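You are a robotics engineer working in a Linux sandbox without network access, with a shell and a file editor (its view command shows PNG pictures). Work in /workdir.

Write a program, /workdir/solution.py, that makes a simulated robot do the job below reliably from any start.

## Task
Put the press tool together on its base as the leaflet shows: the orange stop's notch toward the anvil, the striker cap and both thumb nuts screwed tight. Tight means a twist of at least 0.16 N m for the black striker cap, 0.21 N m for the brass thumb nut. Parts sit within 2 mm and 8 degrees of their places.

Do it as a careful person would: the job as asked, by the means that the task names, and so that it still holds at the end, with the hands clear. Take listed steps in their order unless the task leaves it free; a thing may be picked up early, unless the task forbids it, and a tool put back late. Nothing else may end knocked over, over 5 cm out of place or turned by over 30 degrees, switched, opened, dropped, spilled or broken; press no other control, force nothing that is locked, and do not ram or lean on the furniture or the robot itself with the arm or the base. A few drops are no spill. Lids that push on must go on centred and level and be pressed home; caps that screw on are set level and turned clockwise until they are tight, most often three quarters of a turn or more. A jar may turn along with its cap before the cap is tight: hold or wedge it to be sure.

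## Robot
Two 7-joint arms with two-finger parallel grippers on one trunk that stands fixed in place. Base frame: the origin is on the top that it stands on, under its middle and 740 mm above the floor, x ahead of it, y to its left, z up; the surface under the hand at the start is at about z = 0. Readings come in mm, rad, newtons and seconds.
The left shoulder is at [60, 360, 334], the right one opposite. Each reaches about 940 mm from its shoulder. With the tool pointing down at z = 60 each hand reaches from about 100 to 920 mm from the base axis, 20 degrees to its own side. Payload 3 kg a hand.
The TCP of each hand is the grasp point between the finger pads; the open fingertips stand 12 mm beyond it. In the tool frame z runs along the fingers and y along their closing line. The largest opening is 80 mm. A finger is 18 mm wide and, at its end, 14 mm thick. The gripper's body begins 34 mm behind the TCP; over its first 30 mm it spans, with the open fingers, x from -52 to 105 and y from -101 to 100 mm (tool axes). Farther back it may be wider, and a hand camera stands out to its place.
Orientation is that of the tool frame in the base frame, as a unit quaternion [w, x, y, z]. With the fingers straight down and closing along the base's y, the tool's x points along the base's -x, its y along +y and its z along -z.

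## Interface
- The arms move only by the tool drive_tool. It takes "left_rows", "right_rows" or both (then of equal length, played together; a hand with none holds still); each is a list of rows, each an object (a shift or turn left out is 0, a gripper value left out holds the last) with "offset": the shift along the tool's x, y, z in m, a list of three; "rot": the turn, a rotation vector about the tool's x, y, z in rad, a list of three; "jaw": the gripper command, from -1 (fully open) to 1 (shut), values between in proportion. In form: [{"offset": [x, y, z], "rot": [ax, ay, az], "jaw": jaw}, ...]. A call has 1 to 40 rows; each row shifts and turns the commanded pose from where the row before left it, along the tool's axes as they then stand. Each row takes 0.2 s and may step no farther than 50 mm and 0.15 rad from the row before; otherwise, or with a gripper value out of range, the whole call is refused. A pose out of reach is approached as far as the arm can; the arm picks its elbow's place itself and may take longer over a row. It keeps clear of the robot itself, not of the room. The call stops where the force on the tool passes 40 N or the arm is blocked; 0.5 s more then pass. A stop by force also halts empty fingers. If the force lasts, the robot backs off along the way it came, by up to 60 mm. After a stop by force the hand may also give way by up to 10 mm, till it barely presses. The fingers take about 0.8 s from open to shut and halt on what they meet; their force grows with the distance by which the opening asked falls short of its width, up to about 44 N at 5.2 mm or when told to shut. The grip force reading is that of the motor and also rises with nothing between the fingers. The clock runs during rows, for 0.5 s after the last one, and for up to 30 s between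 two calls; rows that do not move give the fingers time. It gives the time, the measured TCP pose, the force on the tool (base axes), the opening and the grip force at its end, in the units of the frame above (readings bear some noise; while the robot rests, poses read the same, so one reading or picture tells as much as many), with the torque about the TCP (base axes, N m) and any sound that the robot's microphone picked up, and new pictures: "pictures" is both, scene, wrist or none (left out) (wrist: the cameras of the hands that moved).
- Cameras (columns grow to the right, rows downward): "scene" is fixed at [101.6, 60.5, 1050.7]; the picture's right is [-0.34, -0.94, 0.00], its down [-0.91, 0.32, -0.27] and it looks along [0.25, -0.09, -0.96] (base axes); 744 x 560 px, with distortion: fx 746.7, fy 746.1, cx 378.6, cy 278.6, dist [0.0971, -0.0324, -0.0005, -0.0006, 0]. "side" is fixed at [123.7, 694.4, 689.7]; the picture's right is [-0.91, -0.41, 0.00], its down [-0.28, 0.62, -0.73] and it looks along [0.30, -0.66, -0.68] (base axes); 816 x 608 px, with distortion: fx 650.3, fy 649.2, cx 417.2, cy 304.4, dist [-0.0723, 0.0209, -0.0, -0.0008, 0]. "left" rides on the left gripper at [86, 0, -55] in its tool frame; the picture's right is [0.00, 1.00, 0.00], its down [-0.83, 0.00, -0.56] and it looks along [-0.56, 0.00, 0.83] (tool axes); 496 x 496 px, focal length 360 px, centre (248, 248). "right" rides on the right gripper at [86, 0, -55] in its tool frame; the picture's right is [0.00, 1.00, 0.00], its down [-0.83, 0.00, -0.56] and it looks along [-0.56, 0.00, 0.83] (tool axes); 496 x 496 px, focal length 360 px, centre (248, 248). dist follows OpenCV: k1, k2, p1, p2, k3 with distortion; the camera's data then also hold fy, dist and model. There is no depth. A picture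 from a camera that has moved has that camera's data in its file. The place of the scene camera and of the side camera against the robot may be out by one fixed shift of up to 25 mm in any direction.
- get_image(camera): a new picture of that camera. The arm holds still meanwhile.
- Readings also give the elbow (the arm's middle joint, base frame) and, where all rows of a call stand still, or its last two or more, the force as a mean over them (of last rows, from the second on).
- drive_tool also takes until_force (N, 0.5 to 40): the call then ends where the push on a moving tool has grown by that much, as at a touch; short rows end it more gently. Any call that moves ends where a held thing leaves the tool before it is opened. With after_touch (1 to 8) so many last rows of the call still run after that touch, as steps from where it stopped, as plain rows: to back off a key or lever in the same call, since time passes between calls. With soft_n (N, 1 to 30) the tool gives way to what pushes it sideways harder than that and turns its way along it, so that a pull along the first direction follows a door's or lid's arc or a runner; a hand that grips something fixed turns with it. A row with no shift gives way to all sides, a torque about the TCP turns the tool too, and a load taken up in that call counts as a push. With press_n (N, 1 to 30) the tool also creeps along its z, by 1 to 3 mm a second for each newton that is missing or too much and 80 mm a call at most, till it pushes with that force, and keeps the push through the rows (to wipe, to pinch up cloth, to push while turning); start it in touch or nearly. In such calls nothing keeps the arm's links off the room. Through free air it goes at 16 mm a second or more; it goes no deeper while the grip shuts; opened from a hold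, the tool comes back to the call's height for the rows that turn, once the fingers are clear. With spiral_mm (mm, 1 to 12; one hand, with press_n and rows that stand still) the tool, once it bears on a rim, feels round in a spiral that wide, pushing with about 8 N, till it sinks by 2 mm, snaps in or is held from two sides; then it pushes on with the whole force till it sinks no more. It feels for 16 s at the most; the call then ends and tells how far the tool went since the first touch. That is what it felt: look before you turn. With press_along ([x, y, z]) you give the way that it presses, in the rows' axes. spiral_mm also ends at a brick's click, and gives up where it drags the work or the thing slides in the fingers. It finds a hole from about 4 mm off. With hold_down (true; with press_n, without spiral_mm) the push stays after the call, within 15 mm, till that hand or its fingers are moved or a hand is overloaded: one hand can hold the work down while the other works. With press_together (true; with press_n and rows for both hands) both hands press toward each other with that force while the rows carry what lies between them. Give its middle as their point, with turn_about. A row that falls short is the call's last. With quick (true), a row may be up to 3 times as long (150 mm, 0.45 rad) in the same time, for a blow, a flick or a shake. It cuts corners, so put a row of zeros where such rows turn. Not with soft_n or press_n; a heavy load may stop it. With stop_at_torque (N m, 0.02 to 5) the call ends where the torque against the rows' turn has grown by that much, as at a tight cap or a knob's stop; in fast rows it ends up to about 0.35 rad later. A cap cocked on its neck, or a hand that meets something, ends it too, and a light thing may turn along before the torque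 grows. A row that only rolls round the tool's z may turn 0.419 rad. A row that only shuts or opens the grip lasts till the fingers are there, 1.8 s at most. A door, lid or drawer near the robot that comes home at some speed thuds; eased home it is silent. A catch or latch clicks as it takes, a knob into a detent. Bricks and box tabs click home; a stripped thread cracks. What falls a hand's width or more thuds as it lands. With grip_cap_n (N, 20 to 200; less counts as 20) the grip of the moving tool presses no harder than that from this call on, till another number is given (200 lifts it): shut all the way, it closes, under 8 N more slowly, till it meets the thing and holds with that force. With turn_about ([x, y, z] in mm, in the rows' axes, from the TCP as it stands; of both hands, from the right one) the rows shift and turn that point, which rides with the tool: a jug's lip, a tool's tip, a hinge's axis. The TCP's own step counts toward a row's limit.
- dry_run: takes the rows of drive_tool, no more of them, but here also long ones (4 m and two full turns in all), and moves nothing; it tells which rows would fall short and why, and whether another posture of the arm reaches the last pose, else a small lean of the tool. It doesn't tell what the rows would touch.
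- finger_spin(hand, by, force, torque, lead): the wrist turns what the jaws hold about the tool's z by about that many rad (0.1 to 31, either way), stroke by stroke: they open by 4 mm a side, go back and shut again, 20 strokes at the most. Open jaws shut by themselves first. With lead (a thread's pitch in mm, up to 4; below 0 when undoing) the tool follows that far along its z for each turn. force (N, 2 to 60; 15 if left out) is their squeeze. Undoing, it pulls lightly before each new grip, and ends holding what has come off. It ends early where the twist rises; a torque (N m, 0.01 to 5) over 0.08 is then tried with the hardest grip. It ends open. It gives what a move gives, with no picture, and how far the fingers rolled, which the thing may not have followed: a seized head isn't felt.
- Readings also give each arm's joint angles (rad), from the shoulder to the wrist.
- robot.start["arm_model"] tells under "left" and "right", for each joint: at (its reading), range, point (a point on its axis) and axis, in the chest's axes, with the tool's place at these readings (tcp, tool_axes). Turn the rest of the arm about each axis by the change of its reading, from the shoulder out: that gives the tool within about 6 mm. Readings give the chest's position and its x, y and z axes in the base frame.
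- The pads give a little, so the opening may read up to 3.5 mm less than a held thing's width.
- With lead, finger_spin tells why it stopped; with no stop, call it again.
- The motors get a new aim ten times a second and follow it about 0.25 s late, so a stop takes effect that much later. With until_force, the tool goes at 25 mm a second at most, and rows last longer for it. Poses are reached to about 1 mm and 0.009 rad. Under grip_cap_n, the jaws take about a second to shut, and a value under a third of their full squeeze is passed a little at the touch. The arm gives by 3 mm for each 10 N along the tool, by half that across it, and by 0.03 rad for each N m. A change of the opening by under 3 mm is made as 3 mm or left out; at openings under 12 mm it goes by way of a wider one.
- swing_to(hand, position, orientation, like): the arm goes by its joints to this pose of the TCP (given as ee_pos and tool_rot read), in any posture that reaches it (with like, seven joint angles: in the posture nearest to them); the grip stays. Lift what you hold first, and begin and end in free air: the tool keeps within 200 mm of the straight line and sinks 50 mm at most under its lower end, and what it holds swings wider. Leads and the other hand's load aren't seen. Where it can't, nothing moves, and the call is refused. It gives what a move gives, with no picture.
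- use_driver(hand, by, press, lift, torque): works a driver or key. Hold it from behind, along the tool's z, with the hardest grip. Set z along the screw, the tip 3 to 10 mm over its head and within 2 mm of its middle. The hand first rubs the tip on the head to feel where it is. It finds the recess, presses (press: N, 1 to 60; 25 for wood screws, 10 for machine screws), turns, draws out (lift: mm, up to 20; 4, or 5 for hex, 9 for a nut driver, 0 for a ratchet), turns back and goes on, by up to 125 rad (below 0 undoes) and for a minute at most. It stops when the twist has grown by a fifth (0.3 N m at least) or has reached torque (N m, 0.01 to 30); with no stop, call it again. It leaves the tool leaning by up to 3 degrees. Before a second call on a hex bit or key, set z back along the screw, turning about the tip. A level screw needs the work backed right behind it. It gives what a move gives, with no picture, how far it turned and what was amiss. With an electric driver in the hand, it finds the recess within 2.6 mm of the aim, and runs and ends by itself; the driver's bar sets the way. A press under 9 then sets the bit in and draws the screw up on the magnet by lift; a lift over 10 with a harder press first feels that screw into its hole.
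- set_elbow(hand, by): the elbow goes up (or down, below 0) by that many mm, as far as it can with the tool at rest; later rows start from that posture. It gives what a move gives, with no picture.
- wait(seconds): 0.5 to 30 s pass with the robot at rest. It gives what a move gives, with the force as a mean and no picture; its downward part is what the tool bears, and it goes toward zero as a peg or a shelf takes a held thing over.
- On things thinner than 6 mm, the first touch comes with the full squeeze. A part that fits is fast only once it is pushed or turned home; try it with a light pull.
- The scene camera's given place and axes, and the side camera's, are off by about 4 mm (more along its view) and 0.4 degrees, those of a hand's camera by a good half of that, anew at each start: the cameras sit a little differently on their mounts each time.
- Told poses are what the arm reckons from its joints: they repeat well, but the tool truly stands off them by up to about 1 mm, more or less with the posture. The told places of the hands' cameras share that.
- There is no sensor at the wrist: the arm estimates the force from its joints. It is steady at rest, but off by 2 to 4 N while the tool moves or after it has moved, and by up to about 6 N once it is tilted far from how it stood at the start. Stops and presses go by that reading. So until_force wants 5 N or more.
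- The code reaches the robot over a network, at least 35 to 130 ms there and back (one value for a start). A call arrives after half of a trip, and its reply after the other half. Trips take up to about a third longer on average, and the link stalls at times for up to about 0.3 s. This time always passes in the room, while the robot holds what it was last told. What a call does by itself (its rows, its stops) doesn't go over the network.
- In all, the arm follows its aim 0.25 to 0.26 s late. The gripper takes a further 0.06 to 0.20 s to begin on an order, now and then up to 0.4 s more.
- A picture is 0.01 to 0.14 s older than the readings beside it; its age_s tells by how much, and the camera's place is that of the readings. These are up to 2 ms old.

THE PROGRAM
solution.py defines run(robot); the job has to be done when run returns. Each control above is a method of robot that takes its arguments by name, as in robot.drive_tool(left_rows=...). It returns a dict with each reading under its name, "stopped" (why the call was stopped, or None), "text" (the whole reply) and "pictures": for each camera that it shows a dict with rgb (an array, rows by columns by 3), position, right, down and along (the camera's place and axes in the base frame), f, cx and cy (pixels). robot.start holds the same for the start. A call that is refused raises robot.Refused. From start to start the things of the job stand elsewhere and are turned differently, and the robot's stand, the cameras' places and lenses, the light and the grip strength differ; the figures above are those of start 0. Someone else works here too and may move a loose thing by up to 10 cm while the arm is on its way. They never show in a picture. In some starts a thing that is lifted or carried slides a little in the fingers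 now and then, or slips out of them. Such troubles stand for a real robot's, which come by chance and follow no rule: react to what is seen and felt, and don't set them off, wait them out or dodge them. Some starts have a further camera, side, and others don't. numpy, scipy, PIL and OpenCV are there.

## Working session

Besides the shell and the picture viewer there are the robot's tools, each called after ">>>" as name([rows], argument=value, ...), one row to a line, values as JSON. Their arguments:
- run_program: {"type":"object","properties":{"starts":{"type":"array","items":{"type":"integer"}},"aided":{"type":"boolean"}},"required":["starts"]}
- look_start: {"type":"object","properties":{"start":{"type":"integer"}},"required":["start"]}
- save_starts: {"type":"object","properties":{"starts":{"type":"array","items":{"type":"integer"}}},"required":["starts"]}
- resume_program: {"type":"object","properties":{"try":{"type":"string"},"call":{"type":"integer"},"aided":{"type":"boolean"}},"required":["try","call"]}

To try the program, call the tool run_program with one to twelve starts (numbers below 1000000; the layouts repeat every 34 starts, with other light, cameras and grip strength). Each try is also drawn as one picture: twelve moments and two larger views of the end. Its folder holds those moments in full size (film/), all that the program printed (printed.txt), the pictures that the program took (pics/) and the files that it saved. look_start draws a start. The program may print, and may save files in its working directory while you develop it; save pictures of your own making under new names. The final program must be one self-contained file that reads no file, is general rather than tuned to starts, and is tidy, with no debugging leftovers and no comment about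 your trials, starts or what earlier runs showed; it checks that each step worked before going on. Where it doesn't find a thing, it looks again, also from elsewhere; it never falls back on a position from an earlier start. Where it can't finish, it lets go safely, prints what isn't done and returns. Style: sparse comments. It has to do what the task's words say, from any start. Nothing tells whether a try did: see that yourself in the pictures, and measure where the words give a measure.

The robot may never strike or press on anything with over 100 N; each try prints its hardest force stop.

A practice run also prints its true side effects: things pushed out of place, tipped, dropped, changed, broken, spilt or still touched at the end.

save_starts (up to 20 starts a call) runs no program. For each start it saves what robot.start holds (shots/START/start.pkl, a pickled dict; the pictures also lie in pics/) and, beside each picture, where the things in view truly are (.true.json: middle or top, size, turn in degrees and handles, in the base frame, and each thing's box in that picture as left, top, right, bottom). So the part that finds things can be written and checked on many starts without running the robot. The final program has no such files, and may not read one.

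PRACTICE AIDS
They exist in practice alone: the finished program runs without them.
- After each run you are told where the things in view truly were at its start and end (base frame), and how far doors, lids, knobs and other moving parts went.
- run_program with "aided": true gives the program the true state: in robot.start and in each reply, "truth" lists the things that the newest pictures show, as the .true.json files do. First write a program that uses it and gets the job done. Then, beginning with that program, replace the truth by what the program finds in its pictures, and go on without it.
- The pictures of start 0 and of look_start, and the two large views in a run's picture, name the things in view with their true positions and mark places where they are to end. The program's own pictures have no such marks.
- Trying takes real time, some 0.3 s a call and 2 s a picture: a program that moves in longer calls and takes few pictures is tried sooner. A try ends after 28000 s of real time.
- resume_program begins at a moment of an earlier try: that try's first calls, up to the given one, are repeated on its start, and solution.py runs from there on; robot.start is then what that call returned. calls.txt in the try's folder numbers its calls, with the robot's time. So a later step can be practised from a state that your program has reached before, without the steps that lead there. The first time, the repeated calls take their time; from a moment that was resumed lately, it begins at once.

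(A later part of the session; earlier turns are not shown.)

```bash
cd /workdir; wc -l src/*; cat src/50_find*
```

```text
   116 src/00_head.py
   199 src/10_shapes.py
   106 src/20_arm.py
   244 src/25_plan.py
   192 src/30_picture.py
   159 src/40_hand.py
   116 src/45_rig.py
   351 src/50_find.py
   211 src/60_carry.py
   533 src/70_job.py
  2227 total


# ---------------------------------------------------------------- finding things

# Tints rate a colour from 0 to 1; r, b and light are log ratios, all 0 for the table's green.
def green(r, b, light):
    return ramp(np.hypot(r, b), 0.085, 0.045) * ramp(light, -1.1, -0.8)


def steel(r, b, light):
    return ramp(r + b, 0.08, 0.15) * ramp(np.hypot(r - 0.12, b - 0.11), 0.2, 0.12) * ramp(light, -0.75, -0.5)


def brass(r, b, light):
    return ramp(-b - 1.3 * r + 0.5 * np.maximum(light, 0), 0.0, 0.15) * ramp(-b, 0.08, 0.2) * ramp(r, 0.58, 0.46)


def orange(r, b, light):
    return ramp(r + 0.5 * np.maximum(light, 0), 0.45, 0.55) * ramp(b / np.maximum(r, 0.1), -0.45, -0.7)


def red(r, b, light):
    return ramp(r, 0.5, 0.8) * ramp(b / np.maximum(r, 0.1), -0.5, -0.3)


def blue(r, b, light):
    return ramp(b - r, 0.15, 0.35)


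def black(r, b, light):
    dark = np.maximum(ramp(light, -0.7, -0.95), ramp(light, -0.2, -0.45) * ramp(b, 0.06, 0.1))
    return dark * ramp(np.hypot(r - 0.05, b - 0.1), 0.3, 0.2)


def wood(r, b, light):
    return ramp(np.hypot(r - 0.35, b + 0.19), 0.22, 0.13)


def paper(r, b, light):
    return (1 - green(r, b, light)) * ramp(light, -0.8, -0.5)


class Look:
    """How a kind of thing shows from above: its tint, the part that bears it and the height of that."""

    def __init__(self, tint, level, face=None, foot=0.0):
        self.tint, self.level, self.face, self.foot = tint, level, face, foot

    def unlike_surroundings(self, *colour):
        return np.maximum(self.tint(*colour), 0.4 * (1 - green(*colour)))


LOOKS = {
    "leaflet": Look(paper, 0, Shape([Solid(210, 55, 0, -1, 0, y=55)])),
    "base": Look(steel, 24, Shape([Solid(85, 52, 6, 22, 24)])),
    "plate": Look(red, 13, foot=8), "stripper": Look(steel, 8, foot=14), "stop": Look(orange, 11),
    "rack": Look(wood, 7), "block": Look(wood, 19), "anvil": Look(brass, 15), "nut": Look(brass, 13),
    "cap": Look(black, 15), "collar": Look(black, 18), "spring": Look(blue, 22),
    "punch": Look(steel, 67, Shape([drum(9.9, 66, 67)])), "dowel": Look(steel, 34, Shape([drum(3.9, 33, 34)])),
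}
PLATES = ("plate", "stripper")
SLABS = PLATES + ("base", "block", "rack")
FALLEN_LOOKS = {"punch": Look(steel, 9, Shape([Solid(33, 7, 2, 0, 9)])), "dowel": Look(steel, 4, Shape([Solid(17, 4, 2, 0, 4)]))}


class Patch:
    """A level rectangle of square cells on which pictures are laid; rows run along y."""

    def __init__(self, low, high, step):
        self.low, self.step = np.array(low[:2], float), step
        self.size = tuple(int(n) + 1 for n in (np.array(high[:2]) - self.low) / step)
        self.x, self.y = (self.low[i] + step * np.arange(self.size[i]) for i in (0, 1))

    def lay(self, picture, image, z):
        scale = image.shape[1] / picture.size[0]
        lens = np.diag([picture.focal * scale] * 2 + [1.0])
        lens[:2, 2] = (picture.centre + 0.5) * scale - 0.5
        cells = np.c_[self.step * np.eye(3)[:, :2], np.r_[self.low, z] - picture.place.pos]
        return cv2.warpPerspective(image.astype(np.float32), lens @ picture.place.rot.T @ cells, self.size,
                                   flags=cv2.INTER_LINEAR | cv2.WARP_INVERSE_MAP)

    def fuse(self, pictures, tints, z):
        """Whether any picture shows each cell, and the means of tints over those that do."""
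        sums = np.zeros((1 + len(tints),) + self.size[::-1], np.float32)
        for picture in pictures:
            rows, columns = np.nonzero(self.lay(picture, picture.open, z) > 0.9)
            away = (self.x[columns] - picture.place.pos[0]) ** 2 + (self.y[rows] - picture.place.pos[1]) ** 2
            share = (1e5 / (away + picture.place.pos[2] ** 2)) ** 2
            colour = self.lay(picture, picture.colours, z)[rows, columns].T
            sums[:, rows, columns] += [share] + [share * tint(*colour) for tint in tints]
        seen = sums[0] > 0.01
        return seen, *(seen * sums[1:] / np.maximum(sums[0], 0.01))


def candidates(kind, pictures, low, high, count, look=None):
    """Poses within a rectangle where the kind's tint fills its outline and ends there, best first."""
    look = look or LOOKS[kind]
    face = look.face or SHAPES[kind]
    step = max(face.radius / (25 if kind == "rack" else 14), min(face.solids[0].half[1] / 4, 3.0))
    margin = face.radius + 5 * step
    patch = Patch(np.subtract(low, margin), np.add(high, margin), step)
    _, like, unlike = patch.fuse(pictures, [look.tint, look.unlike_surroundings], look.foot + look.level)
    line = np.arange(-int(margin / step), int(margin / step) + 1) * step
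    cells = np.dstack(np.meshgrid(line, line) + (np.full((len(line),) * 2, look.level - 0.5),))
    yaws = [0.0] if face.round else -np.pi / 2 + np.arange(-5, 6) * 0.07 if kind == "leaflet" else np.arange(0, np.pi, 0.105)
    size = [fft.next_fast_len(n, real=True) for n in like.shape]
    spectra = fft.rfft2(np.float32([like, -unlike]), size)
    scores = []
    for yaw in yaws:
        away = face.distance(cells @ rot_z(yaw))[::-1, ::-1]
        kernels = np.float32([mask / mask.sum() for mask in (away < 0, (away > step) & (away < 3.5 * step))])
        score = fft.irfft2((spectra * fft.rfft2(kernels, size)).sum(0), size)
        scores.append(np.roll(score, -(len(line) // 2), (0, 1))[:like.shape[0], :like.shape[1]])
    best, which = np.max(scores, 0), np.argmax(scores, 0)
    best *= (patch.x > low[0]) & (patch.x < high[0]) & (patch.y[:, None] > low[1]) & (patch.y[:, None] < high[1])
    found, least = [], max(0.08, 0.25 * best.max())
    while len(found) < count and best.max() > least:
        row, column = np.unravel_index(best.argmax(), best.shape)
        found.append(flat_pose(patch.x[column], patch.y[row], look.foot, yaws[which[row, column]]))
        best[np.hypot(patch.x - patch.x[column], patch.y[:, None] - patch.y[row]) < max(0.8 * face.radius, 24)] = 0
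    return found


def tint_shares(kind, pose, pictures):
    """How much of the kind's tint lies within its outline, how little of it looks like bare table
    round it, and how many whole views of it that rests on."""
    look, shape = LOOKS[kind], SHAPES[kind]
    face = look.face if look.face and pose.tilt < 0.7 else shape
    inverse, size = pose.inverse(), np.hypot(face.radius, face.height / 2) + 8
    within, around, views = [[]], [[]], 0.0
    for picture in pictures:
        eye = picture.place.pos
        points = pose(np.mean([s.centre for s in face.solids], 0)) + grid(size, size / 16, picture.place.rot.T[:2])
        shown = picture.shows(points + 0.3 * size * unit(eye - points))
        if shown.any():
            inner, close, near = (face.hides(inverse(2 * points - eye), inverse(eye), grow) for grow in (-0.4, 2, 8))
            colour = sample(picture.colours, picture.project(points))
            within.append(look.tint(*colour[inner & shown].T))
            around.append(look.unlike_surroundings(*colour[near & ~close & shown].T))
            views += (inner & shown).sum() / max(inner.sum(), 1)
    return *(values.sum() / max(len(values), 1) for values in map(np.concatenate, (within, around))), views


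class Sighting(Thing):
    """A thing fitted to pictures from a guess of its pose, with a score from 0 to 1.

    The guess is first slid by up to `spread` along the given axes, level ones if there are none.
    """

    def __init__(self, kind, guess, pictures, spread=8.0, free=None, axes=np.eye(3)[:2], pivot=None):
        shape = SHAPES[kind]
        views = sorted(((len(p.edges_of(shape, guess)[0]) / np.linalg.norm(p.place.pos - guess.pos) ** 2, p)
                        for p in pictures), key=lambda view: -view[0])
        pictures = [p for worth, p in views[:3] if worth >= 0.1 * views[0][0]]
        fine = max(pictures[0].mm_per_pixel(guess(shape.height * UP)), 0.2)
        guess = slide(shape, guess, pictures, grid(spread, max(1.5 * fine, spread / 12 * (len(axes) > 1)), axes))
        reaches = (np.clip(spread / fine, 8, 16), 8) * int(shows_yaw(shape, guess)) + (5, 3, 2.5)
        self.fit = Fit(shape, guess, pictures, on_table(shape, guess) if free is None else free, reaches, pivot)
        super().__init__(kind, self.fit.pose, 1.0 + 1.5 * fine)
        self.cover = self.fit.count / max(len(shape.edges(self.pose.inverse()(pictures[0].place.pos))[0]), 1)
        self.tinted, self.crowded, _ = tint_shares(kind, self.pose, pictures)
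        self.score = self.fit.share * ramp(self.tinted - 0.7 * self.crowded, 0, 0.5) * ramp(self.cover, 0, 0.6)
        self.merit = self.score * (self.fit.share * self.fit.count) ** 0.5 * (0.9 if self.lie else 1)


def plate_sighting(kind, guess, pictures, spread):
    """The best fit of a plate that lies level on the rack or the table, or else aslant with an edge on the table."""
    slab = SHAPES[kind].solids[0]
    top, foot = guess(slab.z1 * UP), slab.outline(8.0)[0]
    sight = min((p.place.pos - top for p in pictures), key=np.linalg.norm)

    def laid(rot, z):
        pose = Pose(top - rot @ (slab.z1 * UP), rot)
        return pose.moved((z - pose(foot)[:, 2].min()) * sight / sight[2])

    tries = [Sighting(kind, laid(rot_z(guess.yaw), z), pictures, spread) for z in (RACK_TOP, 0)]
    for roll, pitch in itertools.product((-0.3, 0, 0.3), (-0.13, 0, 0.13)) if max(t.score for t in tries) < 0.8 else ():
        start = laid(rot_z(guess.yaw) @ rot_y(pitch) @ rot_x(roll), 0 if roll or pitch else 6)
        slant = Sighting(kind, start, pictures, spread, freedoms(15 * np.eye(3), 0.3 * np.eye(3)))
        lowest = slant.pose(foot)[:, 2].min()
        slant.pose = slant.pose.moved(max(-lowest, 0) * sight / sight[2])
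        slant.score *= (0.9 if kind == "plate" else 0.8) * (0.8 + 0.2 * ramp(abs(lowest), 8, 3))
        tries.append(slant)
    return max(tries, key=lambda t: t.score)


def held_sighting(load, picture):
    """The best fit of a part in the fingers, which can only have slid or pivoted between the pads."""
    across, closing, along = picture.tool.rot.T
    pivot, slim = load.pose.inverse().pos, load.shape.round

    def fitted(guess, give):
        free = freedoms([give * across, 0.4 * closing, 4 * along], [0.05 * closing])
        return Sighting(load.kind, guess, [picture], 0.0, free, pivot=pivot)

    seen = fitted(picture.tool @ load.pose, 0.7)
    if seen.fit.share < (0.85 if load.kind in PLATES else 0.45):
        shifts = grid(11, 0.5, [np.cross(closing, UP) * (0.25 if slim else 3), UP])
        guesses = (slide(load.shape, picture.tool @ Pose(rot=rot_y(turn)) @ load.pose, [picture], shifts)
                   for turn in np.arange(-5, 6) * 0.14)
        tries = [fitted(guess, 0.7 if slim else 2.0) for guess in guesses]
        moved = max(tries, key=lambda t: t.fit.share * ramp(t.tinted, 0, 0.5) * (t.fit.count > 0.5 * seen.fit.count))
        if moved.fit.share > seen.fit.share + 0.15 and moved.fit.count > 0.5 * seen.fit.count:
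            return moved
    return seen


def best_sighting(kind, guess, pictures):
    """The best fit near a guess, over the ways in which the kind may lie there."""
    if kind == "leaflet":
        return Sighting(kind, guess @ Pose(rot=rot_x(LEAFLET_LEAN)), pictures, 35.0)
    if kind in PLATES:
        return plate_sighting(kind, guess, pictures, 10.0)
    turns = (0, np.pi) if kind in ("base", "stop", "block") else (0,)
    tries = [Sighting(kind, guess @ flat_pose(0, 0, 0, turn), pictures) for turn in turns]
    if kind == "stop" and max(t.score for t in tries) < 0.6:
        tries += [Sighting(kind, guess @ flat_pose(0, 0, 0, turn + off), pictures, 20.0)
                  for turn in turns for off in (-0.25, 0, 0.25)]
    return max(tries, key=lambda t: t.score)


def any_way_up(kind, point, picture, things):
    """Fits of a part seen toward a point: the best for each lie on each level top along that line of sight."""
    shape, eye = SHAPES[kind], picture.place.pos
    sight = (point - eye) / (point - eye)[2]
    tops = [(t, t.pose(t.shape.solids[0].z1 * UP)[2]) for t in things if t.kind in SLABS]
    tries = []
    for rest in (resting(kind, rot) for rot in LIES[kind]):
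        under = eye - sight * (eye - rest(shape.height / 2 * UP))[2]
        spots = [under * (1, 1, 0) + z * sight for z in [0.0] + [z for _, z in tops]]
        for spot in spots[:1] + [spot for spot, (t, _) in zip(spots[1:], tops) if t.distance(spot) < 3 - t.doubt]:
            yaws = np.arange(24 if shows_yaw(shape, rest) else 1) * np.pi / 12
            guesses = [slide(shape, flat_pose(*spot, yaw) @ rest, [picture], grid(9, 1.3)) for yaw in yaws]
            guesses.sort(key=lambda pose: -np.tanh(picture.edge_strength(*picture.edges_of(shape, pose)[1:]) / 0.04).sum())
            tries += sorted((Sighting(kind, pose, [picture], 2.0) for pose in guesses[:6]), key=lambda t: -t.merit)[:3]
    return tries


def fallen_sightings(kind, picture, low, high, room, things):
    """Fits of a part, lying in any way, wherever a picture shows its tint within a rectangle; best first."""
    looks = [table[kind] for table in (LOOKS, FALLEN_LOOKS) if kind in table]
    open_view = picture.without(*(t for t in things if t.kind not in SLABS or LOOKS[t.kind].tint is looks[0].tint))
    open_view.open = open_view.open & room.workable(open_view.floor)
    tries = []
    for look in looks:
        for pose in candidates(kind, [open_view], low, high, 2, look):
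            near = [t for t in things if t.kind != "clutter" and t.distance(pose.pos) < 200]
            tries += any_way_up(kind, pose(look.level * UP), picture.without(*near), near)
    return sorted((t for t in tries if room.workable(t.middle)), key=lambda t: -t.merit)


def dowels_in(block, pictures):
    """The dowels that stand in the block, whichever way round it is; the clearest first."""
    tries = [Sighting("dowel", block.pose @ flat_pose(s * x, 0, 6), pictures, 3.0) for x in BLOCK_HOLES for s in (1, -1)]
    return sorted((t for t in tries if t.tinted > 0.3 and t.cover > 0.4 and t.fit.share > 0.35),
                  key=lambda t: -t.tinted * t.fit.share)


STOCK = (("leaflet", "leaflet"), ("base",), ("plate",), ("stripper",), ("block",), ("rack",), ("stop",),
         ("anvil", "nut", "nut"), ("cap", "collar", "collar"), ("spring", "spring"), ("punch",), ("dowel", "dowel"))


def shown_area(room, pictures):
    """The corners of the rectangle of table that the pictures show."""
    floor = np.concatenate([p.floor[p.open][:, :2] for p in pictures] + [np.zeros((0, 2))])
    return (np.maximum(floor.min(0, initial=1e3), (-50, room.right_wall)),
            np.minimum(floor.max(0, initial=-1e3), (room.back_wall, 720)))


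def belief(room, seen):
    """A sighting's score, less where it lies so far from the base that it may belong to other work."""
    away = min((np.linalg.norm(seen.middle - base.pose.pos) for base in room.of("base")), default=0)
    return seen.score * ramp(away, 1150, 580) * (seen.kind == "leaflet" or room.workable(seen.middle))


def inventory(room, pictures, wanted):
    """Adds wanted things to the room, large ones first so that they explain what lies behind them."""
    low, high = shown_area(room, pictures)
    pictures = [p.without(*room.things) for p in pictures if (low < high).all()]
    for group in STOCK if pictures else ():
        count = sum(wanted[kind] for kind in set(group))
        seen = [best_sighting(kind, pose, pictures) for kind in set(group) - {"dowel"} if wanted[kind]
                for pose in candidates(kind, pictures, low, high, count + 2)]
        seen = sorted((s for s in seen if belief(room, s) > 0.35), key=lambda s: -belief(room, s))
        if "dowel" in group and count:
            seen = [dowel for block in room.of("block") for dowel in dowels_in(block, pictures)]
        found = []
        for thing in seen:
            if wanted[thing.kind] and all(np.linalg.norm(thing.middle - t.middle) > 20 for t in found + room.of(thing.kind)):
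                wanted[thing.kind] -= 1
                found.append(thing)
        room.things += found
        pictures = [p.without(*found) for p in pictures]


def leaflet_stand(leaflet):
    steps = [Solid(210, 100 - y / 2, 0, 0, (y - 4) * np.tan(LEAFLET_LEAN), y=100 + y / 2) for y in (35, 70, 105, 135)]
    return fixture(steps, flat_pose(*leaflet.pose.pos, leaflet.pose.yaw), 6.0)


def clutter(room, pictures):
    """Boxes round whatever else covers the table."""
    patch = Patch((120, room.right_wall + 25), (room.back_wall - 40, 720), 4.0)
    seen, bare = patch.fuse([p.without(*room.things) for p in pictures], [green], 15.0)
    covered = cv2.morphologyEx(np.uint8(seen & (bare < 0.15)), cv2.MORPH_OPEN, np.ones((6, 6)))
    boxes = map(cv2.minAreaRect, cv2.findContours(covered, cv2.RETR_EXTERNAL, cv2.CHAIN_APPROX_SIMPLE)[0])
    return [Thing("clutter", flat_pose(*(patch.low + patch.step * vec(*middle)), 0, np.radians(angle)), 4.0,
                  Shape([Solid(*(patch.step * vec(*size) / 2), 0, 0, 45)])) for middle, size, angle in boxes]


def table_reach(pictures, axis, known):
    """How far beyond what is known the green top reaches, toward the back (axis 0) or the right (axis 1)."""
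    patch = Patch(*(((known - 30, -1100), (900, 700)) if axis == 0 else ((0, known - 500), (680, known + 30))), 5.0)
    seen, value = patch.fuse(pictures, [green], 0.0)
    share = value.sum(axis) / np.maximum(seen.sum(axis), 25)
    places, share = (patch.x, share) if axis == 0 else (patch.y[::-1], share[::-1])
    ends = np.flatnonzero(share < (0.12, 0.3)[axis])
    return places[max(ends[0] - 1, 0)] if len(ends) else places[-1]


def sweep(rig, shift=0.0):
    """Pictures of the whole top from the hand cameras."""
    left, right = rig.hands
    count = int((400 - rig.room.right_wall) / 290)
    pictures = []
    for k, y in enumerate(np.linspace(rig.room.right_wall + 190, 310, count + 1) + shift):
        for x, bearing in ((170, np.pi), (490, 0))[::1 - 2 * (k % 2)]:
            pictures += rig.look_at(vec(x, y, 0), 440, bearing + shift / 200, [left if y > 60 else right])
    return pictures


def survey(rig):
    """Finds where the top ends, keeping high above whatever may stand on it; returns its pictures."""
    room, right = rig.room, rig.hands[1]
    room.right_wall = min(room.right_wall, right.pose.pos[1] - 110)
    for hand in rig.hands:
        hand.picture(rig.robot.start["pictures"][hand.name])
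        hand.shift(max(370 - hand.pose.pos[2], 0) * UP, gap=OPEN)
    room.things = [fixture([Solid(200, 1500, 0, 0, 290)], flat_pose(640, 0), 0),
                   fixture([Solid(500, 1500, 0, 0, 130)], flat_pose(300, 0), 0)]
    pictures = []
    for _ in range(4):
        known = room.right_wall
        pictures += rig.look_at(vec(380, known + 30, 0), 440, -np.pi / 2, [right])
        room.right_wall = min(known, table_reach(pictures, 1, known))
        if room.right_wall > known - 170:
            break
    pictures += sweep(rig)
    room.back_wall = max(room.back_wall, table_reach(pictures, 0, room.back_wall))
    room.things = []
    return pictures
```

```bash
cd /workdir; cat src/70_job*
```

```text
# ---------------------------------------------------------------- the job

THREAD_LEAD = 1.5 / (2 * np.pi)
FAILURES = (Trouble, Hopeless, ValueError)


class Job:
    """Brings the parts to their seats one by one, looking before and after each move."""

    def __init__(self, rig):
        self.rig, self.room = rig, rig.room
        self.seats = leaflet_seats()
        self.setbacks = collections.Counter()
        self.trail, self.mistaken = [], []

    # ---- knowing where things are

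    @property
    def base(self):
        return self.room.of("base")[0]

    def seated(self):
        return [seat.part for seat in self.seats if seat.part]

    def loose(self, *kinds):
        return [t for t in self.room.things if t.kind in kinds and t not in self.seated()]

    def unaccounted(self):
        wanted = collections.Counter(kind for group in STOCK[1:] for kind in group)
        wanted.subtract(t.kind for t in self.room.things + [hand.load for hand in self.rig.hands] if t)
        return +wanted

    def missing(self):
        return set(self.unaccounted()) - {"rack"}

    def view(self, picture, thing):
        """A picture in which all else near the thing only hides it."""
        near = [t for t in self.room.things if t is not thing and t.kind != "clutter" and t.distance(thing.middle) < 220]
        return picture.without(*near)

    def gone(self, pictures):
        """The loose things that the pictures fail to show where they were."""
        things = self.loose("block", *GRIPS)
        shares = [tint_shares(t.kind, t.pose, [self.view(p, t) for p in pictures if p.overlooks(t.middle)]) for t in things]
        return [t for t, (tinted, _, views) in zip(things, shares) if views > 0.6 and tinted < 0.2]

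    def forget(self, *things):
        self.room.things = [t for t in self.room.things if t not in things]

    def take_stock(self):
        pictures = survey(self.rig)
        inventory(self.room, pictures, self.unaccounted() + collections.Counter(leaflet=2))
        for leaflet in self.room.of("leaflet"):
            leaflet.doubt = 12.0
            self.room.things.append(leaflet_stand(leaflet))
        self.room.things += clutter(self.room, pictures)
        for plate in self.loose(*PLATES):
            self.inspect(plate)
        for shift in (0, 110, -110):
            if self.missing():
                self.search(sweep(self.rig, shift) if shift else pictures)
        if not self.room.of("base"):
            raise Trouble("the base was not found")
        self.base.doubt = 1.0

    def inspect(self, part):
        """Looks at a part from several sides, as one view hardly tells how it lies; forgets it if it isn't there."""
        turns = (0, 2.1, -2.1) if part.kind in FALLS else (1.57, -1.57)
        pictures = [p for turn in turns for p in self.rig.look_at(part.middle, 290, part.pose.yaw + turn)]
        views = [self.view(p, part) for p in pictures]
        if not views and not part.lie:
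            return
        if part.kind in FALLS:
            others, middle = [t for t in self.room.things if t is not part], part.middle[:2]
            tries = [t for p in pictures[:2] for t in fallen_sightings(part.kind, p, middle - 45, middle + 45, self.room, others)[:6]]
            seen = max((Sighting(part.kind, t.pose, views, 3.0) for t in [part] + tries if views), key=lambda t: t.merit, default=None)
        else:
            seen = plate_sighting(part.kind, part.pose, views, 8.0)
        if seen and seen.score > 0.3:
            part.pose, part.doubt = seen.pose, 2.0
        elif part.kind in FALLS or seen.score < 0.2:
            self.forget(part)
            self.mistaken.append(part)

    def search(self, pictures):
        """Looks for what is missing, also where only clutter was made out, and checks each find from close by."""
        for _ in range(4):
            boxes, mistakes = self.room.of("clutter"), len(self.mistaken)
            self.forget(*boxes, *self.gone(pictures))
            known, views = list(self.room.things), [p.without(*self.mistaken) for p in pictures]
            inventory(self.room, views, self.unaccounted())
            self.room.things += [box for box in boxes if all(box.distance(t.middle) > 0 for t in self.loose(*GRIPS))]
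            known += self.room.of("dowel")
            for kind in sorted(self.missing() & set(FALLS)) if self.trail else ():
                tries = [t for p in views for t in fallen_sightings(kind, p, *shown_area(self.room, [p]), self.room, self.room.things)]
                self.room.things += sorted((t for t in tries if t.score > 0.25), key=lambda t: -t.score)[:1]
            for part in self.loose(*GRIPS):
                if part not in known:
                    self.inspect(part)
            if len(self.mistaken) == mistakes:
                break

    def find_near(self, spot):
        """Looks for what is missing round the spot where it was last."""
        for distance, bearing in ((330, None), (400, 2.1), (400, -2.1)):
            self.search(self.rig.look_at(spot * (1, 1, 0), distance, bearing))
            if not self.missing():
                break

    def find_base(self, picture):
        """Refits the base, and with it all that is seated; False if it isn't where it was."""
        seen = Sighting("base", self.base.pose, [self.view(picture, self.base)], 5.0, on_table(self.base.shape, self.base.pose, 3.0))
        if seen.fit.share > 0.45:
            self.move_base(seen.pose)
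        return seen.fit.share > 0.45

    def move_base(self, pose):
        for part in self.seated():
            part.pose = pose @ self.base.pose.inverse() @ part.pose
        self.base.pose, self.base.doubt = pose, 1.0

    def relocate_base(self):
        mine = [self.base] + self.seated()
        for bearing in (None, 2.1, -2.1):
            pictures = [p.without(*(t for t in self.room.things if t not in mine))
                        for p in self.rig.look_at(self.base.pose.pos, 420, bearing)]
            tries = []
            for guess in candidates("base", pictures, self.base.pose.pos[:2] - 130, self.base.pose.pos[:2] + 130, 3):
                for pose in (guess, guess @ flat_pose(0, 0, 0, np.pi)):
                    stack = [Thing(seat.kind, pose @ seat.pose) for seat in self.seats if seat.part]
                    tries += [Sighting("base", pose, [p.without(*stack)], 12.0) for p in pictures]
            best = max(tries, key=lambda t: t.score, default=None)
            if best and best.score > 0.4:
                return self.move_base(best.pose)
        raise Trouble("the base was not found again")

    def find_part(self, picture, part, closely=False):
        """Refits a loose part; False if it isn't there."""
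        pictures = [self.view(picture, part)]
        if closely:
            free = freedoms(2 * np.eye(3), 0.03 * np.eye(3)) if part.slant > 0.02 else None
            seen = Sighting(part.kind, part.pose, pictures, 2.5, free)
        elif part.kind in PLATES:
            seen = plate_sighting(part.kind, part.pose, pictures, 8.0)
        else:
            seen = Sighting(part.kind, part.pose, pictures, 4.0 if part.kind == "dowel" else 7.0)
        outlined = seen.fit.share > 0.55 and seen.cover > 0.5
        there = outlined or seen.score > (0.15 if part.lie else 0.25)
        if there:
            part.pose, part.doubt = seen.pose, 1.0
        return there

    def find_load(self, hand, picture):
        """Refits the held part. A plate that has tipped, or isn't made out, is to be put down and gripped anew."""
        self.check_hold(hand)
        load, seen = hand.load, held_sighting(hand.load, picture)
        if seen.fit.share > 0.45:
            load.pose = picture.tool.inverse() @ seen.pose
        unsure = seen.fit.share <= 0.45 and self.setbacks[load.kind, "regripped"] < 2
        if load.kind in PLATES and (unsure or load.ideal.pose.apart(load.pose)[1] > 0.12):
            self.setbacks.update([(load.kind, "regripped"), (hand, load.grip)])
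            self.setbacks[load] = 2
            raise Trouble(f"the {load.kind} has tipped in the fingers")

    def height_over_seat(self, pictures, seat, expected):
        """How far over its seat the part is seen, trying the expected height first; None if it isn't seen."""
        pictures = [self.view(p, seat.part) for p in pictures]
        home = self.base.pose @ seat.pose
        free = freedoms(np.diag([0.7, 0.7, 2.0]), [] if seat.part.shape.round else 0.02 * np.eye(3))
        tries = [Sighting(seat.kind, home.moved(middle * UP), pictures, spread, free, [UP])
                 for middle, spread in ((expected, 2.0), (seat.depth / 2, seat.depth / 2 + 3))]
        best = tries[1] if tries[1].fit.share > tries[0].fit.share + 0.1 else tries[0]
        return (best.pose.pos - home.pos)[2] if best.fit.share > 0.35 and best.tinted > 0.3 else None

    # ---- picking and setting down

    def holder(self):
        return next((hand for hand in self.rig.hands if hand.load), None)

    def check_hold(self, hand):
        if not hand.holds(hand.load.width):
            raise Trouble(f"the {hand.load.kind} is not in the fingers")

    def best_pick(self, part, grips, onward, first=False):
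        """The cheapest leg and grip for a part after which `onward(hand, load)` finds a leg too."""
        best, limit = None, np.inf
        options = [(grip.cost + 2.5 * self.setbacks[hand, grip], hand, grip) for grip in grips for hand in self.rig.hands]
        for cost, hand, grip in sorted(options, key=lambda o: o[0] + np.linalg.norm(o[1].arm.shoulder - part.pose.pos) / 1e4):
            pick = cost + 2.5 < limit and plan_pick(self.rig, hand, part, grip, limit - cost - 1)
            later = pick and onward(hand, Load(part.kind, grip.tool.inverse(), grip))
            if later and cost + pick.cost + later.cost < limit:
                best, limit = (pick, grip, later), 0 if first else cost + pick.cost + later.cost
        return best

    def direct_pick(self, part, seat):
        return self.best_pick(part, grips_for(part), lambda hand, load: plan_place(self.rig, hand, load, self.base, seat, [part]))

    def rest_leg(self, hand, load, skip=()):
        """A leg to a free spot from which the part can go on to its seat."""
        seat = next(seat for seat in self.seats if seat.kind == load.kind and not seat.part)
        spare = None
        for spot in itertools.islice(free_spots(self.room, load.shape.radius, self.base.pose.pos, skip), 8):
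            leg = plan_rest(self.rig, hand, load, spot, skip)
            if leg:
                spare, things = spare or leg, self.room.things
                self.forget(*skip)
                onward = self.direct_pick(Thing(load.kind, leg.part), seat)
                self.room.things = things
                if onward:
                    return leg
        return spare

    def pick(self, part, leg, grip, later):
        """Takes a part up, unless a look shows that the plan no longer fits."""
        hand, planned = leg.hand, part.pose
        self.setbacks[hand, grip] += 1
        hand.set_jaws(leg.gap)
        self.rig.go(hand, leg.q, [later.q])
        picture = hand.picture()
        there = self.find_part(picture, part)
        shifted = [] if self.setbacks[part.kind, "shifted"] > 1 else self.gone([picture])
        if there and not shifted and np.all(np.less(planned.apart(part.pose), (7, 0.1))):
            poses = [part.pose @ planned.inverse() @ pose for pose in leg.poses]
            hand.must_move(*poses[:-1])
            stopped = hand.move(poses[-1], until_force=12)
            there = self.find_part(hand.picture(), part, closely=True)
            if there and not stopped:
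                self.grasp(hand, part, grip, part.pose @ planned.inverse() @ leg.part)
            if hand.move(*poses[-2::-1]) and hand.load and hand.pose.pos[2] < poses[-1].pos[2] + 3:
                self.leave_stuck(hand, leg.gap)
            if stopped:
                raise Trouble(f"the fingers did not get round the {part.kind}: {stopped}")
        self.setbacks[hand, grip] -= 1
        if hand.load:
            self.check_hold(hand)
        elif shifted or not there:
            self.setbacks[part.kind, "shifted"] += 1
            self.setbacks[hand, grip] += 0.3
            self.forget(part, *shifted)
            self.find_near(part.pose.pos)

    def grasp(self, hand, part, grip, pose):
        hand.settle(pose @ grip.tool)
        held = grip.tool.inverse()
        off = hand.pose.inverse()(pose.pos) - held.pos
        hand.set_jaws(0)
        hand.load = Load(part.kind, held.moved(off * (1, 0, 1)), grip)
        self.forget(part)
        self.trail = [pose.pos]

    def leave_stuck(self, hand, gap):
        """Lets go of a thing that doesn't come up; from the second time on it is taken for a fixture."""
        part = self.release(hand, gap)
        kind = part.kind
        self.setbacks[kind, "stuck"] += 1
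        if self.setbacks[kind, "stuck"] > 1:
            part.kind = "fixture"
        raise Trouble(f"the {kind} did not come up")

    def release(self, hand, gap):
        part = Thing(hand.load.kind, hand.pose @ hand.load.pose, 1.0)
        hand.set_jaws(gap)
        hand.load = None
        self.room.things.append(part)
        return part

    def put_down(self, hand):
        load = hand.load
        leg = self.rest_leg(hand, load) or self.rest_leg(hand, load.ideal)
        if not leg:
            raise Trouble(f"there is no place to put the {load.kind} down")
        self.rig.go(hand, leg.q)
        self.trail.append(leg.part.pos)
        hand.must_move(*leg.poses[:-1])
        self.check_hold(hand)
        hand.move(leg.poses[-1], leg.poses[-1].moved(-(2 + load.grip.lift) * UP), until_force=7)
        part = self.release(hand, leg.gap)
        part.pose = leg.part
        hand.move(*leg.poses[-2::-1])
        self.inspect(part)

    def set_aside(self, part):
        """Moves a part to a free spot; False if no hand can take it."""
        grips = grips_for(part) + (ASKEW_GRIPS if part.kind == "plate" and part.slant > 0.1 else [])
        plan = self.best_pick(part, grips, lambda hand, load: self.rest_leg(hand, load, [part]), first=True)
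        if plan:
            self.pick(part, *plan)
            if self.holder():
                self.put_down(self.holder())
        return bool(plan)

    def fetch(self, seat):
        """Takes up a part for the seat, or does what brings that nearer."""
        parts = sorted(self.loose(seat.kind), key=lambda t: np.linalg.norm(t.pose.pos - self.base.pose(seat.pose.pos)))
        if not parts:
            self.find_lost(seat.kind)
            if not self.loose(seat.kind):
                raise Hopeless(f"the {seat.kind} was not found")
            return
        for part in parts:
            ring = part.pose(part.shape.corners * (0.7, 0.7, 1))
            above = np.concatenate([ring + height * UP for height in (4, 12, 20)])
            cover = [t for t in self.loose(*PLATES) if t is not part and t.distance(above).min() < -t.doubt]
            if cover and self.set_aside(cover[0]):
                return
            plan = self.direct_pick(part, seat)
            if plan:
                return self.pick(part, *plan)
        neighbours = [t for t in self.loose(*GRIPS) if t not in parts and t.distance(parts[0].middle) < 110]
        if not any(map(self.set_aside, parts + sorted(neighbours, key=lambda t: t.distance(parts[0].middle)))):
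            self.forget(*parts)
            self.find_near(parts[0].pose.pos)
            raise Trouble(f"no hand can take the {seat.kind}")

    def find_lost(self, kind):
        """Looks for a part along the way that it was last carried, then all over the table."""
        self.mistaken = []
        for k, spot in enumerate(self.trail[:1] + self.trail[:3]):
            if kind in self.missing():
                self.search(self.rig.look_at(spot * (1, 1, 0), 400, 2.4 * k if k else None))
        for shift in (0, 110):
            if kind in self.missing():
                self.search(sweep(self.rig, shift))

    # ---- assembling

    def deliver(self, hand, seat):
        """Brings the held part over its seat and lets it in."""
        load, planned = hand.load, self.base.pose
        leg = self.setbacks[load] < 2 and load.kind == seat.kind and not load.grip.askew and plan_place(self.rig, hand, load.as_planned(), self.base, seat)
        if not leg:
            return self.put_down(hand)
        self.setbacks[load] += 1
        self.trail.append(leg.part.pos)
        drop = (leg.poses[-1] @ load.as_planned().pose).pos[2] - leg.part.pos[2]
        self.setbacks[hand, load.grip] += 1
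        self.rig.go(hand, leg.q)
        self.setbacks[hand, load.grip] -= 1
        picture = hand.picture()
        self.find_load(hand, picture)
        if not self.find_base(picture.without(Thing(load.kind, picture.tool @ load.pose))):
            return self.relocate_base()
        tool = self.base.pose @ planned.inverse() @ leg.part @ load.pose.inverse()
        hover, mouth = (tool.moved((seat.depth + height) * UP) for height in (HOVER, 4))
        hand.must_move(hover, mouth)
        aimed = load.pose
        self.find_load(hand, hand.picture())
        if np.any(np.greater(aimed.apart(load.pose), (2.5, 0.06))):
            hand.must_move(hover)
            raise Trouble(f"the {load.kind} slid in the fingers")
        hand.settle(mouth, aimed.pos)
        self.check_hold(hand)
        if not self.insert(hand, tool.moved(drop * UP), to_touch=seat.torque or drop < 0.5):
            hand.move(Pose(hand.aim.pos * (1, 1, 0) + hover.pos[2] * UP, hand.aim.rot))
            raise Trouble(f"the {seat.kind} did not go in")
        self.check_hold(hand)
        seat.part = self.release(hand, leg.gap)
        seat.part.pose = (self.base.pose @ seat.pose).moved(seat.rest * UP)
        hand.move(hand.aim.moved(8 * UP), hover)
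        self.confirm(seat, [hand.picture()])

    def insert(self, hand, goal, to_touch):
        """Lowers the load to a tool pose, feeling round for the hole if it catches on the way."""
        for attempt in range(4):
            left = hand.pose.pos[2] - goal.pos[2]
            hand.shift(-(left + 2.0 * to_touch) * UP, until_force=10)
            self.check_hold(hand)
            if hand.pose.pos[2] - goal.pos[2] < 2.5:
                return True
            before = hand.pose.pos[2]
            hand.drive([{}] * 3, press_n=12, spiral_mm=3, press_along=(-hand.pose.rot[2]).tolist())
            if hand.pose.pos[2] - goal.pos[2] < 2.5:
                return True
            if before - hand.pose.pos[2] < 1.5:
                break
        return False

    def measure(self, seat, pictures, expected, tolerance):
        """How far a part is over its expected height, looking again from elsewhere if it seems off or isn't seen."""
        misses = []
        for turn in (0, -1.2, 1.9):
            if turn or not pictures:
                pictures = self.rig.look_at(seat.part.middle, 250, self.base.pose.yaw + (turn or -1.9))
            if pictures:
                self.find_base(pictures[0])
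                height = self.height_over_seat(pictures, seat, expected)
                misses += [] if height is None else [height - expected]
            if misses and abs(misses[-1]) < tolerance:
                break
        return min(misses, key=abs, default=None)

    def confirm(self, seat, pictures):
        """Checks that a part is on its seat; if not, it counts as loose or as lost."""
        miss = self.measure(seat, pictures, seat.rest, 4.0)
        if miss is None or abs(miss) > 4.0:
            part, seat.part = seat.part, None
            print(f"the {seat.kind} is not on its seat; trying again")
            if miss is None:
                self.forget(part)
                self.find_lost(seat.kind)
            else:
                part.pose = part.pose.moved(miss * UP)

    def tighten(self, seat):
        """Turns a cap or nut clockwise, stroke by stroke, until it bears more than the twist asked for."""
        leg, stroke_angle = plan_turn(self.rig, seat.part)
        hand, planned, width = leg.hand, self.base.pose, GRIPS[seat.kind][0].width
        hand.set_jaws(leg.gap)
        self.rig.go(hand, leg.q)
        if not self.find_base(hand.picture()):
            return self.relocate_base()
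        hover, tool, _ = (self.base.pose @ planned.inverse() @ pose for pose in leg.poses)
        hand.must_move(hover, tool.moved(18 * UP))
        hand.must_move(tool, until_force=12)
        hand.settle(tool)
        rise, tight = (seat.part.pose.pos - self.base.pose(seat.pose.pos))[2], False
        for _ in range(int(60 / stroke_angle)):
            hand.set_jaws(0)
            if not hand.holds(width):
                break
            start = hand.aim
            met = hand.turn(stroke_angle, min(rise, THREAD_LEAD * stroke_angle), stop_at_torque=0.3)
            feed = min(rise, THREAD_LEAD * hand.aim.apart(start)[1])
            rise -= feed
            hand.set_jaws(leg.gap)
            hand.turn_back(start.moved(-feed * UP))
            if met or not feed:
                tight = self.twist_borne(hand, seat.torque + 0.25, min(stroke_angle, 0.85), leg.gap) > seat.torque + 0.08
                if tight:
                    break
                hand.turn_back(start.moved(-feed * UP))
        hand.set_jaws(leg.gap)
        hand.shift((hover.pos - tool.pos)[2] * UP)
        miss = self.measure(seat, [hand.picture()], 0.0, 2.0)
        seat.part.pose = (self.base.pose @ seat.pose).moved(max(miss or 0, 0) * UP)
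        seat.tight = tight and (miss or 0) < 2.0
        if not seat.tight:
            if miss is None:
                self.confirm(seat, [])
            raise Trouble(f"the {seat.kind} did not come tight")

    def twist_borne(self, hand, torque, angle, gap):
        """Grips a screwed part, turns it on by small steps up to a torque, and tells what it bore.

        The torque reading wanders with the wrist's angle, so the measure is its drop as the fingers open.
        """
        hand.turn(0.05, 0)
        idle = hand.read("torque")[2]
        hand.set_jaws(0)
        for _ in range(int(angle / 0.05) - 1):
            hand.turn(0.05, 0)
            if hand.read("torque")[2] - idle > torque:
                loaded = hand.read("torque")[2]
                hand.set_jaws(gap)
                return loaded - hand.read("torque")[2]
        hand.set_jaws(gap)
        return 0.0

    def recover(self, seat):
        """Gets the hands out of a step that went wrong, and looks for what slipped from them."""
        self.rig.call("wait", seconds=1.0)
        for hand in self.rig.hands:
            load, spot = hand.load, hand.pose.pos
            if load and not hand.holds(load.width):
                hand.set_jaws(0)
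            for _ in range(2):
                if spot[2] > 150 or not hand.move(Pose(spot + 45 * UP, hand.aim.rot), until_force=20):
                    break
            if load and not hand.holds(load.width) and hand.gap > 5:
                load.width = hand.gap + 1.5
                self.setbacks[load] = 2
            elif load and not hand.holds(load.width):
                hand.load = None
                hand.set_jaws(OPEN)
                self.trail.insert(0, spot)
                home = (self.base.pose @ seat.pose).moved(seat.rest * UP)
                if load.kind == seat.kind and np.linalg.norm((Pose(spot, hand.pose.rot)(load.pose.pos) - home.pos)[:2]) < 15:
                    seat.part = Thing(load.kind, home)
                    self.room.things.append(seat.part)
                    self.confirm(seat, [])
                else:
                    self.find_lost(load.kind)

    def fill(self, seat):
        """Works at a seat until its part is in place."""
        troubled = False
        for _ in range(24):
            try:
                if troubled:
                    troubled = False
                    self.recover(seat)
                if seat.done:
                    return
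                if seat.part:
                    self.tighten(seat)
                elif self.holder():
                    self.deliver(self.holder(), seat)
                else:
                    self.fetch(seat)
            except (Trouble, ValueError) as trouble:
                print(f"{trouble}; trying again")
                troubled = True
        if not seat.done:
            raise Hopeless(f"the {seat.kind} could not be put in its place")

    def finish(self):
        """Leaves both hands empty and clear of the work."""
        for hand in self.rig.hands:
            with contextlib.suppress(*FAILURES):
                if hand.load:
                    self.put_down(hand)
            if hand.load:
                hand.shift(-hand.pose.pos[2] * UP, until_force=7)
                self.release(hand, OPEN)
                hand.shift(60 * UP)
            with contextlib.suppress(*FAILURES):
                if hand.pose.pos[2] < 400:
                    any(self.rig.swing(hand, q) for q in PARKED)


def run(robot):
    job = Job(Rig(robot))
    try:
        job.take_stock()
        for seat in job.seats:
            job.fill(seat)
    except FAILURES as reason:
        print(f"Giving up: {reason}")
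    job.finish()
    undone = [seat.kind for seat in job.seats if not seat.done]
    print("Not done: " + ", ".join(undone) if undone else "The press tool is together.")
```

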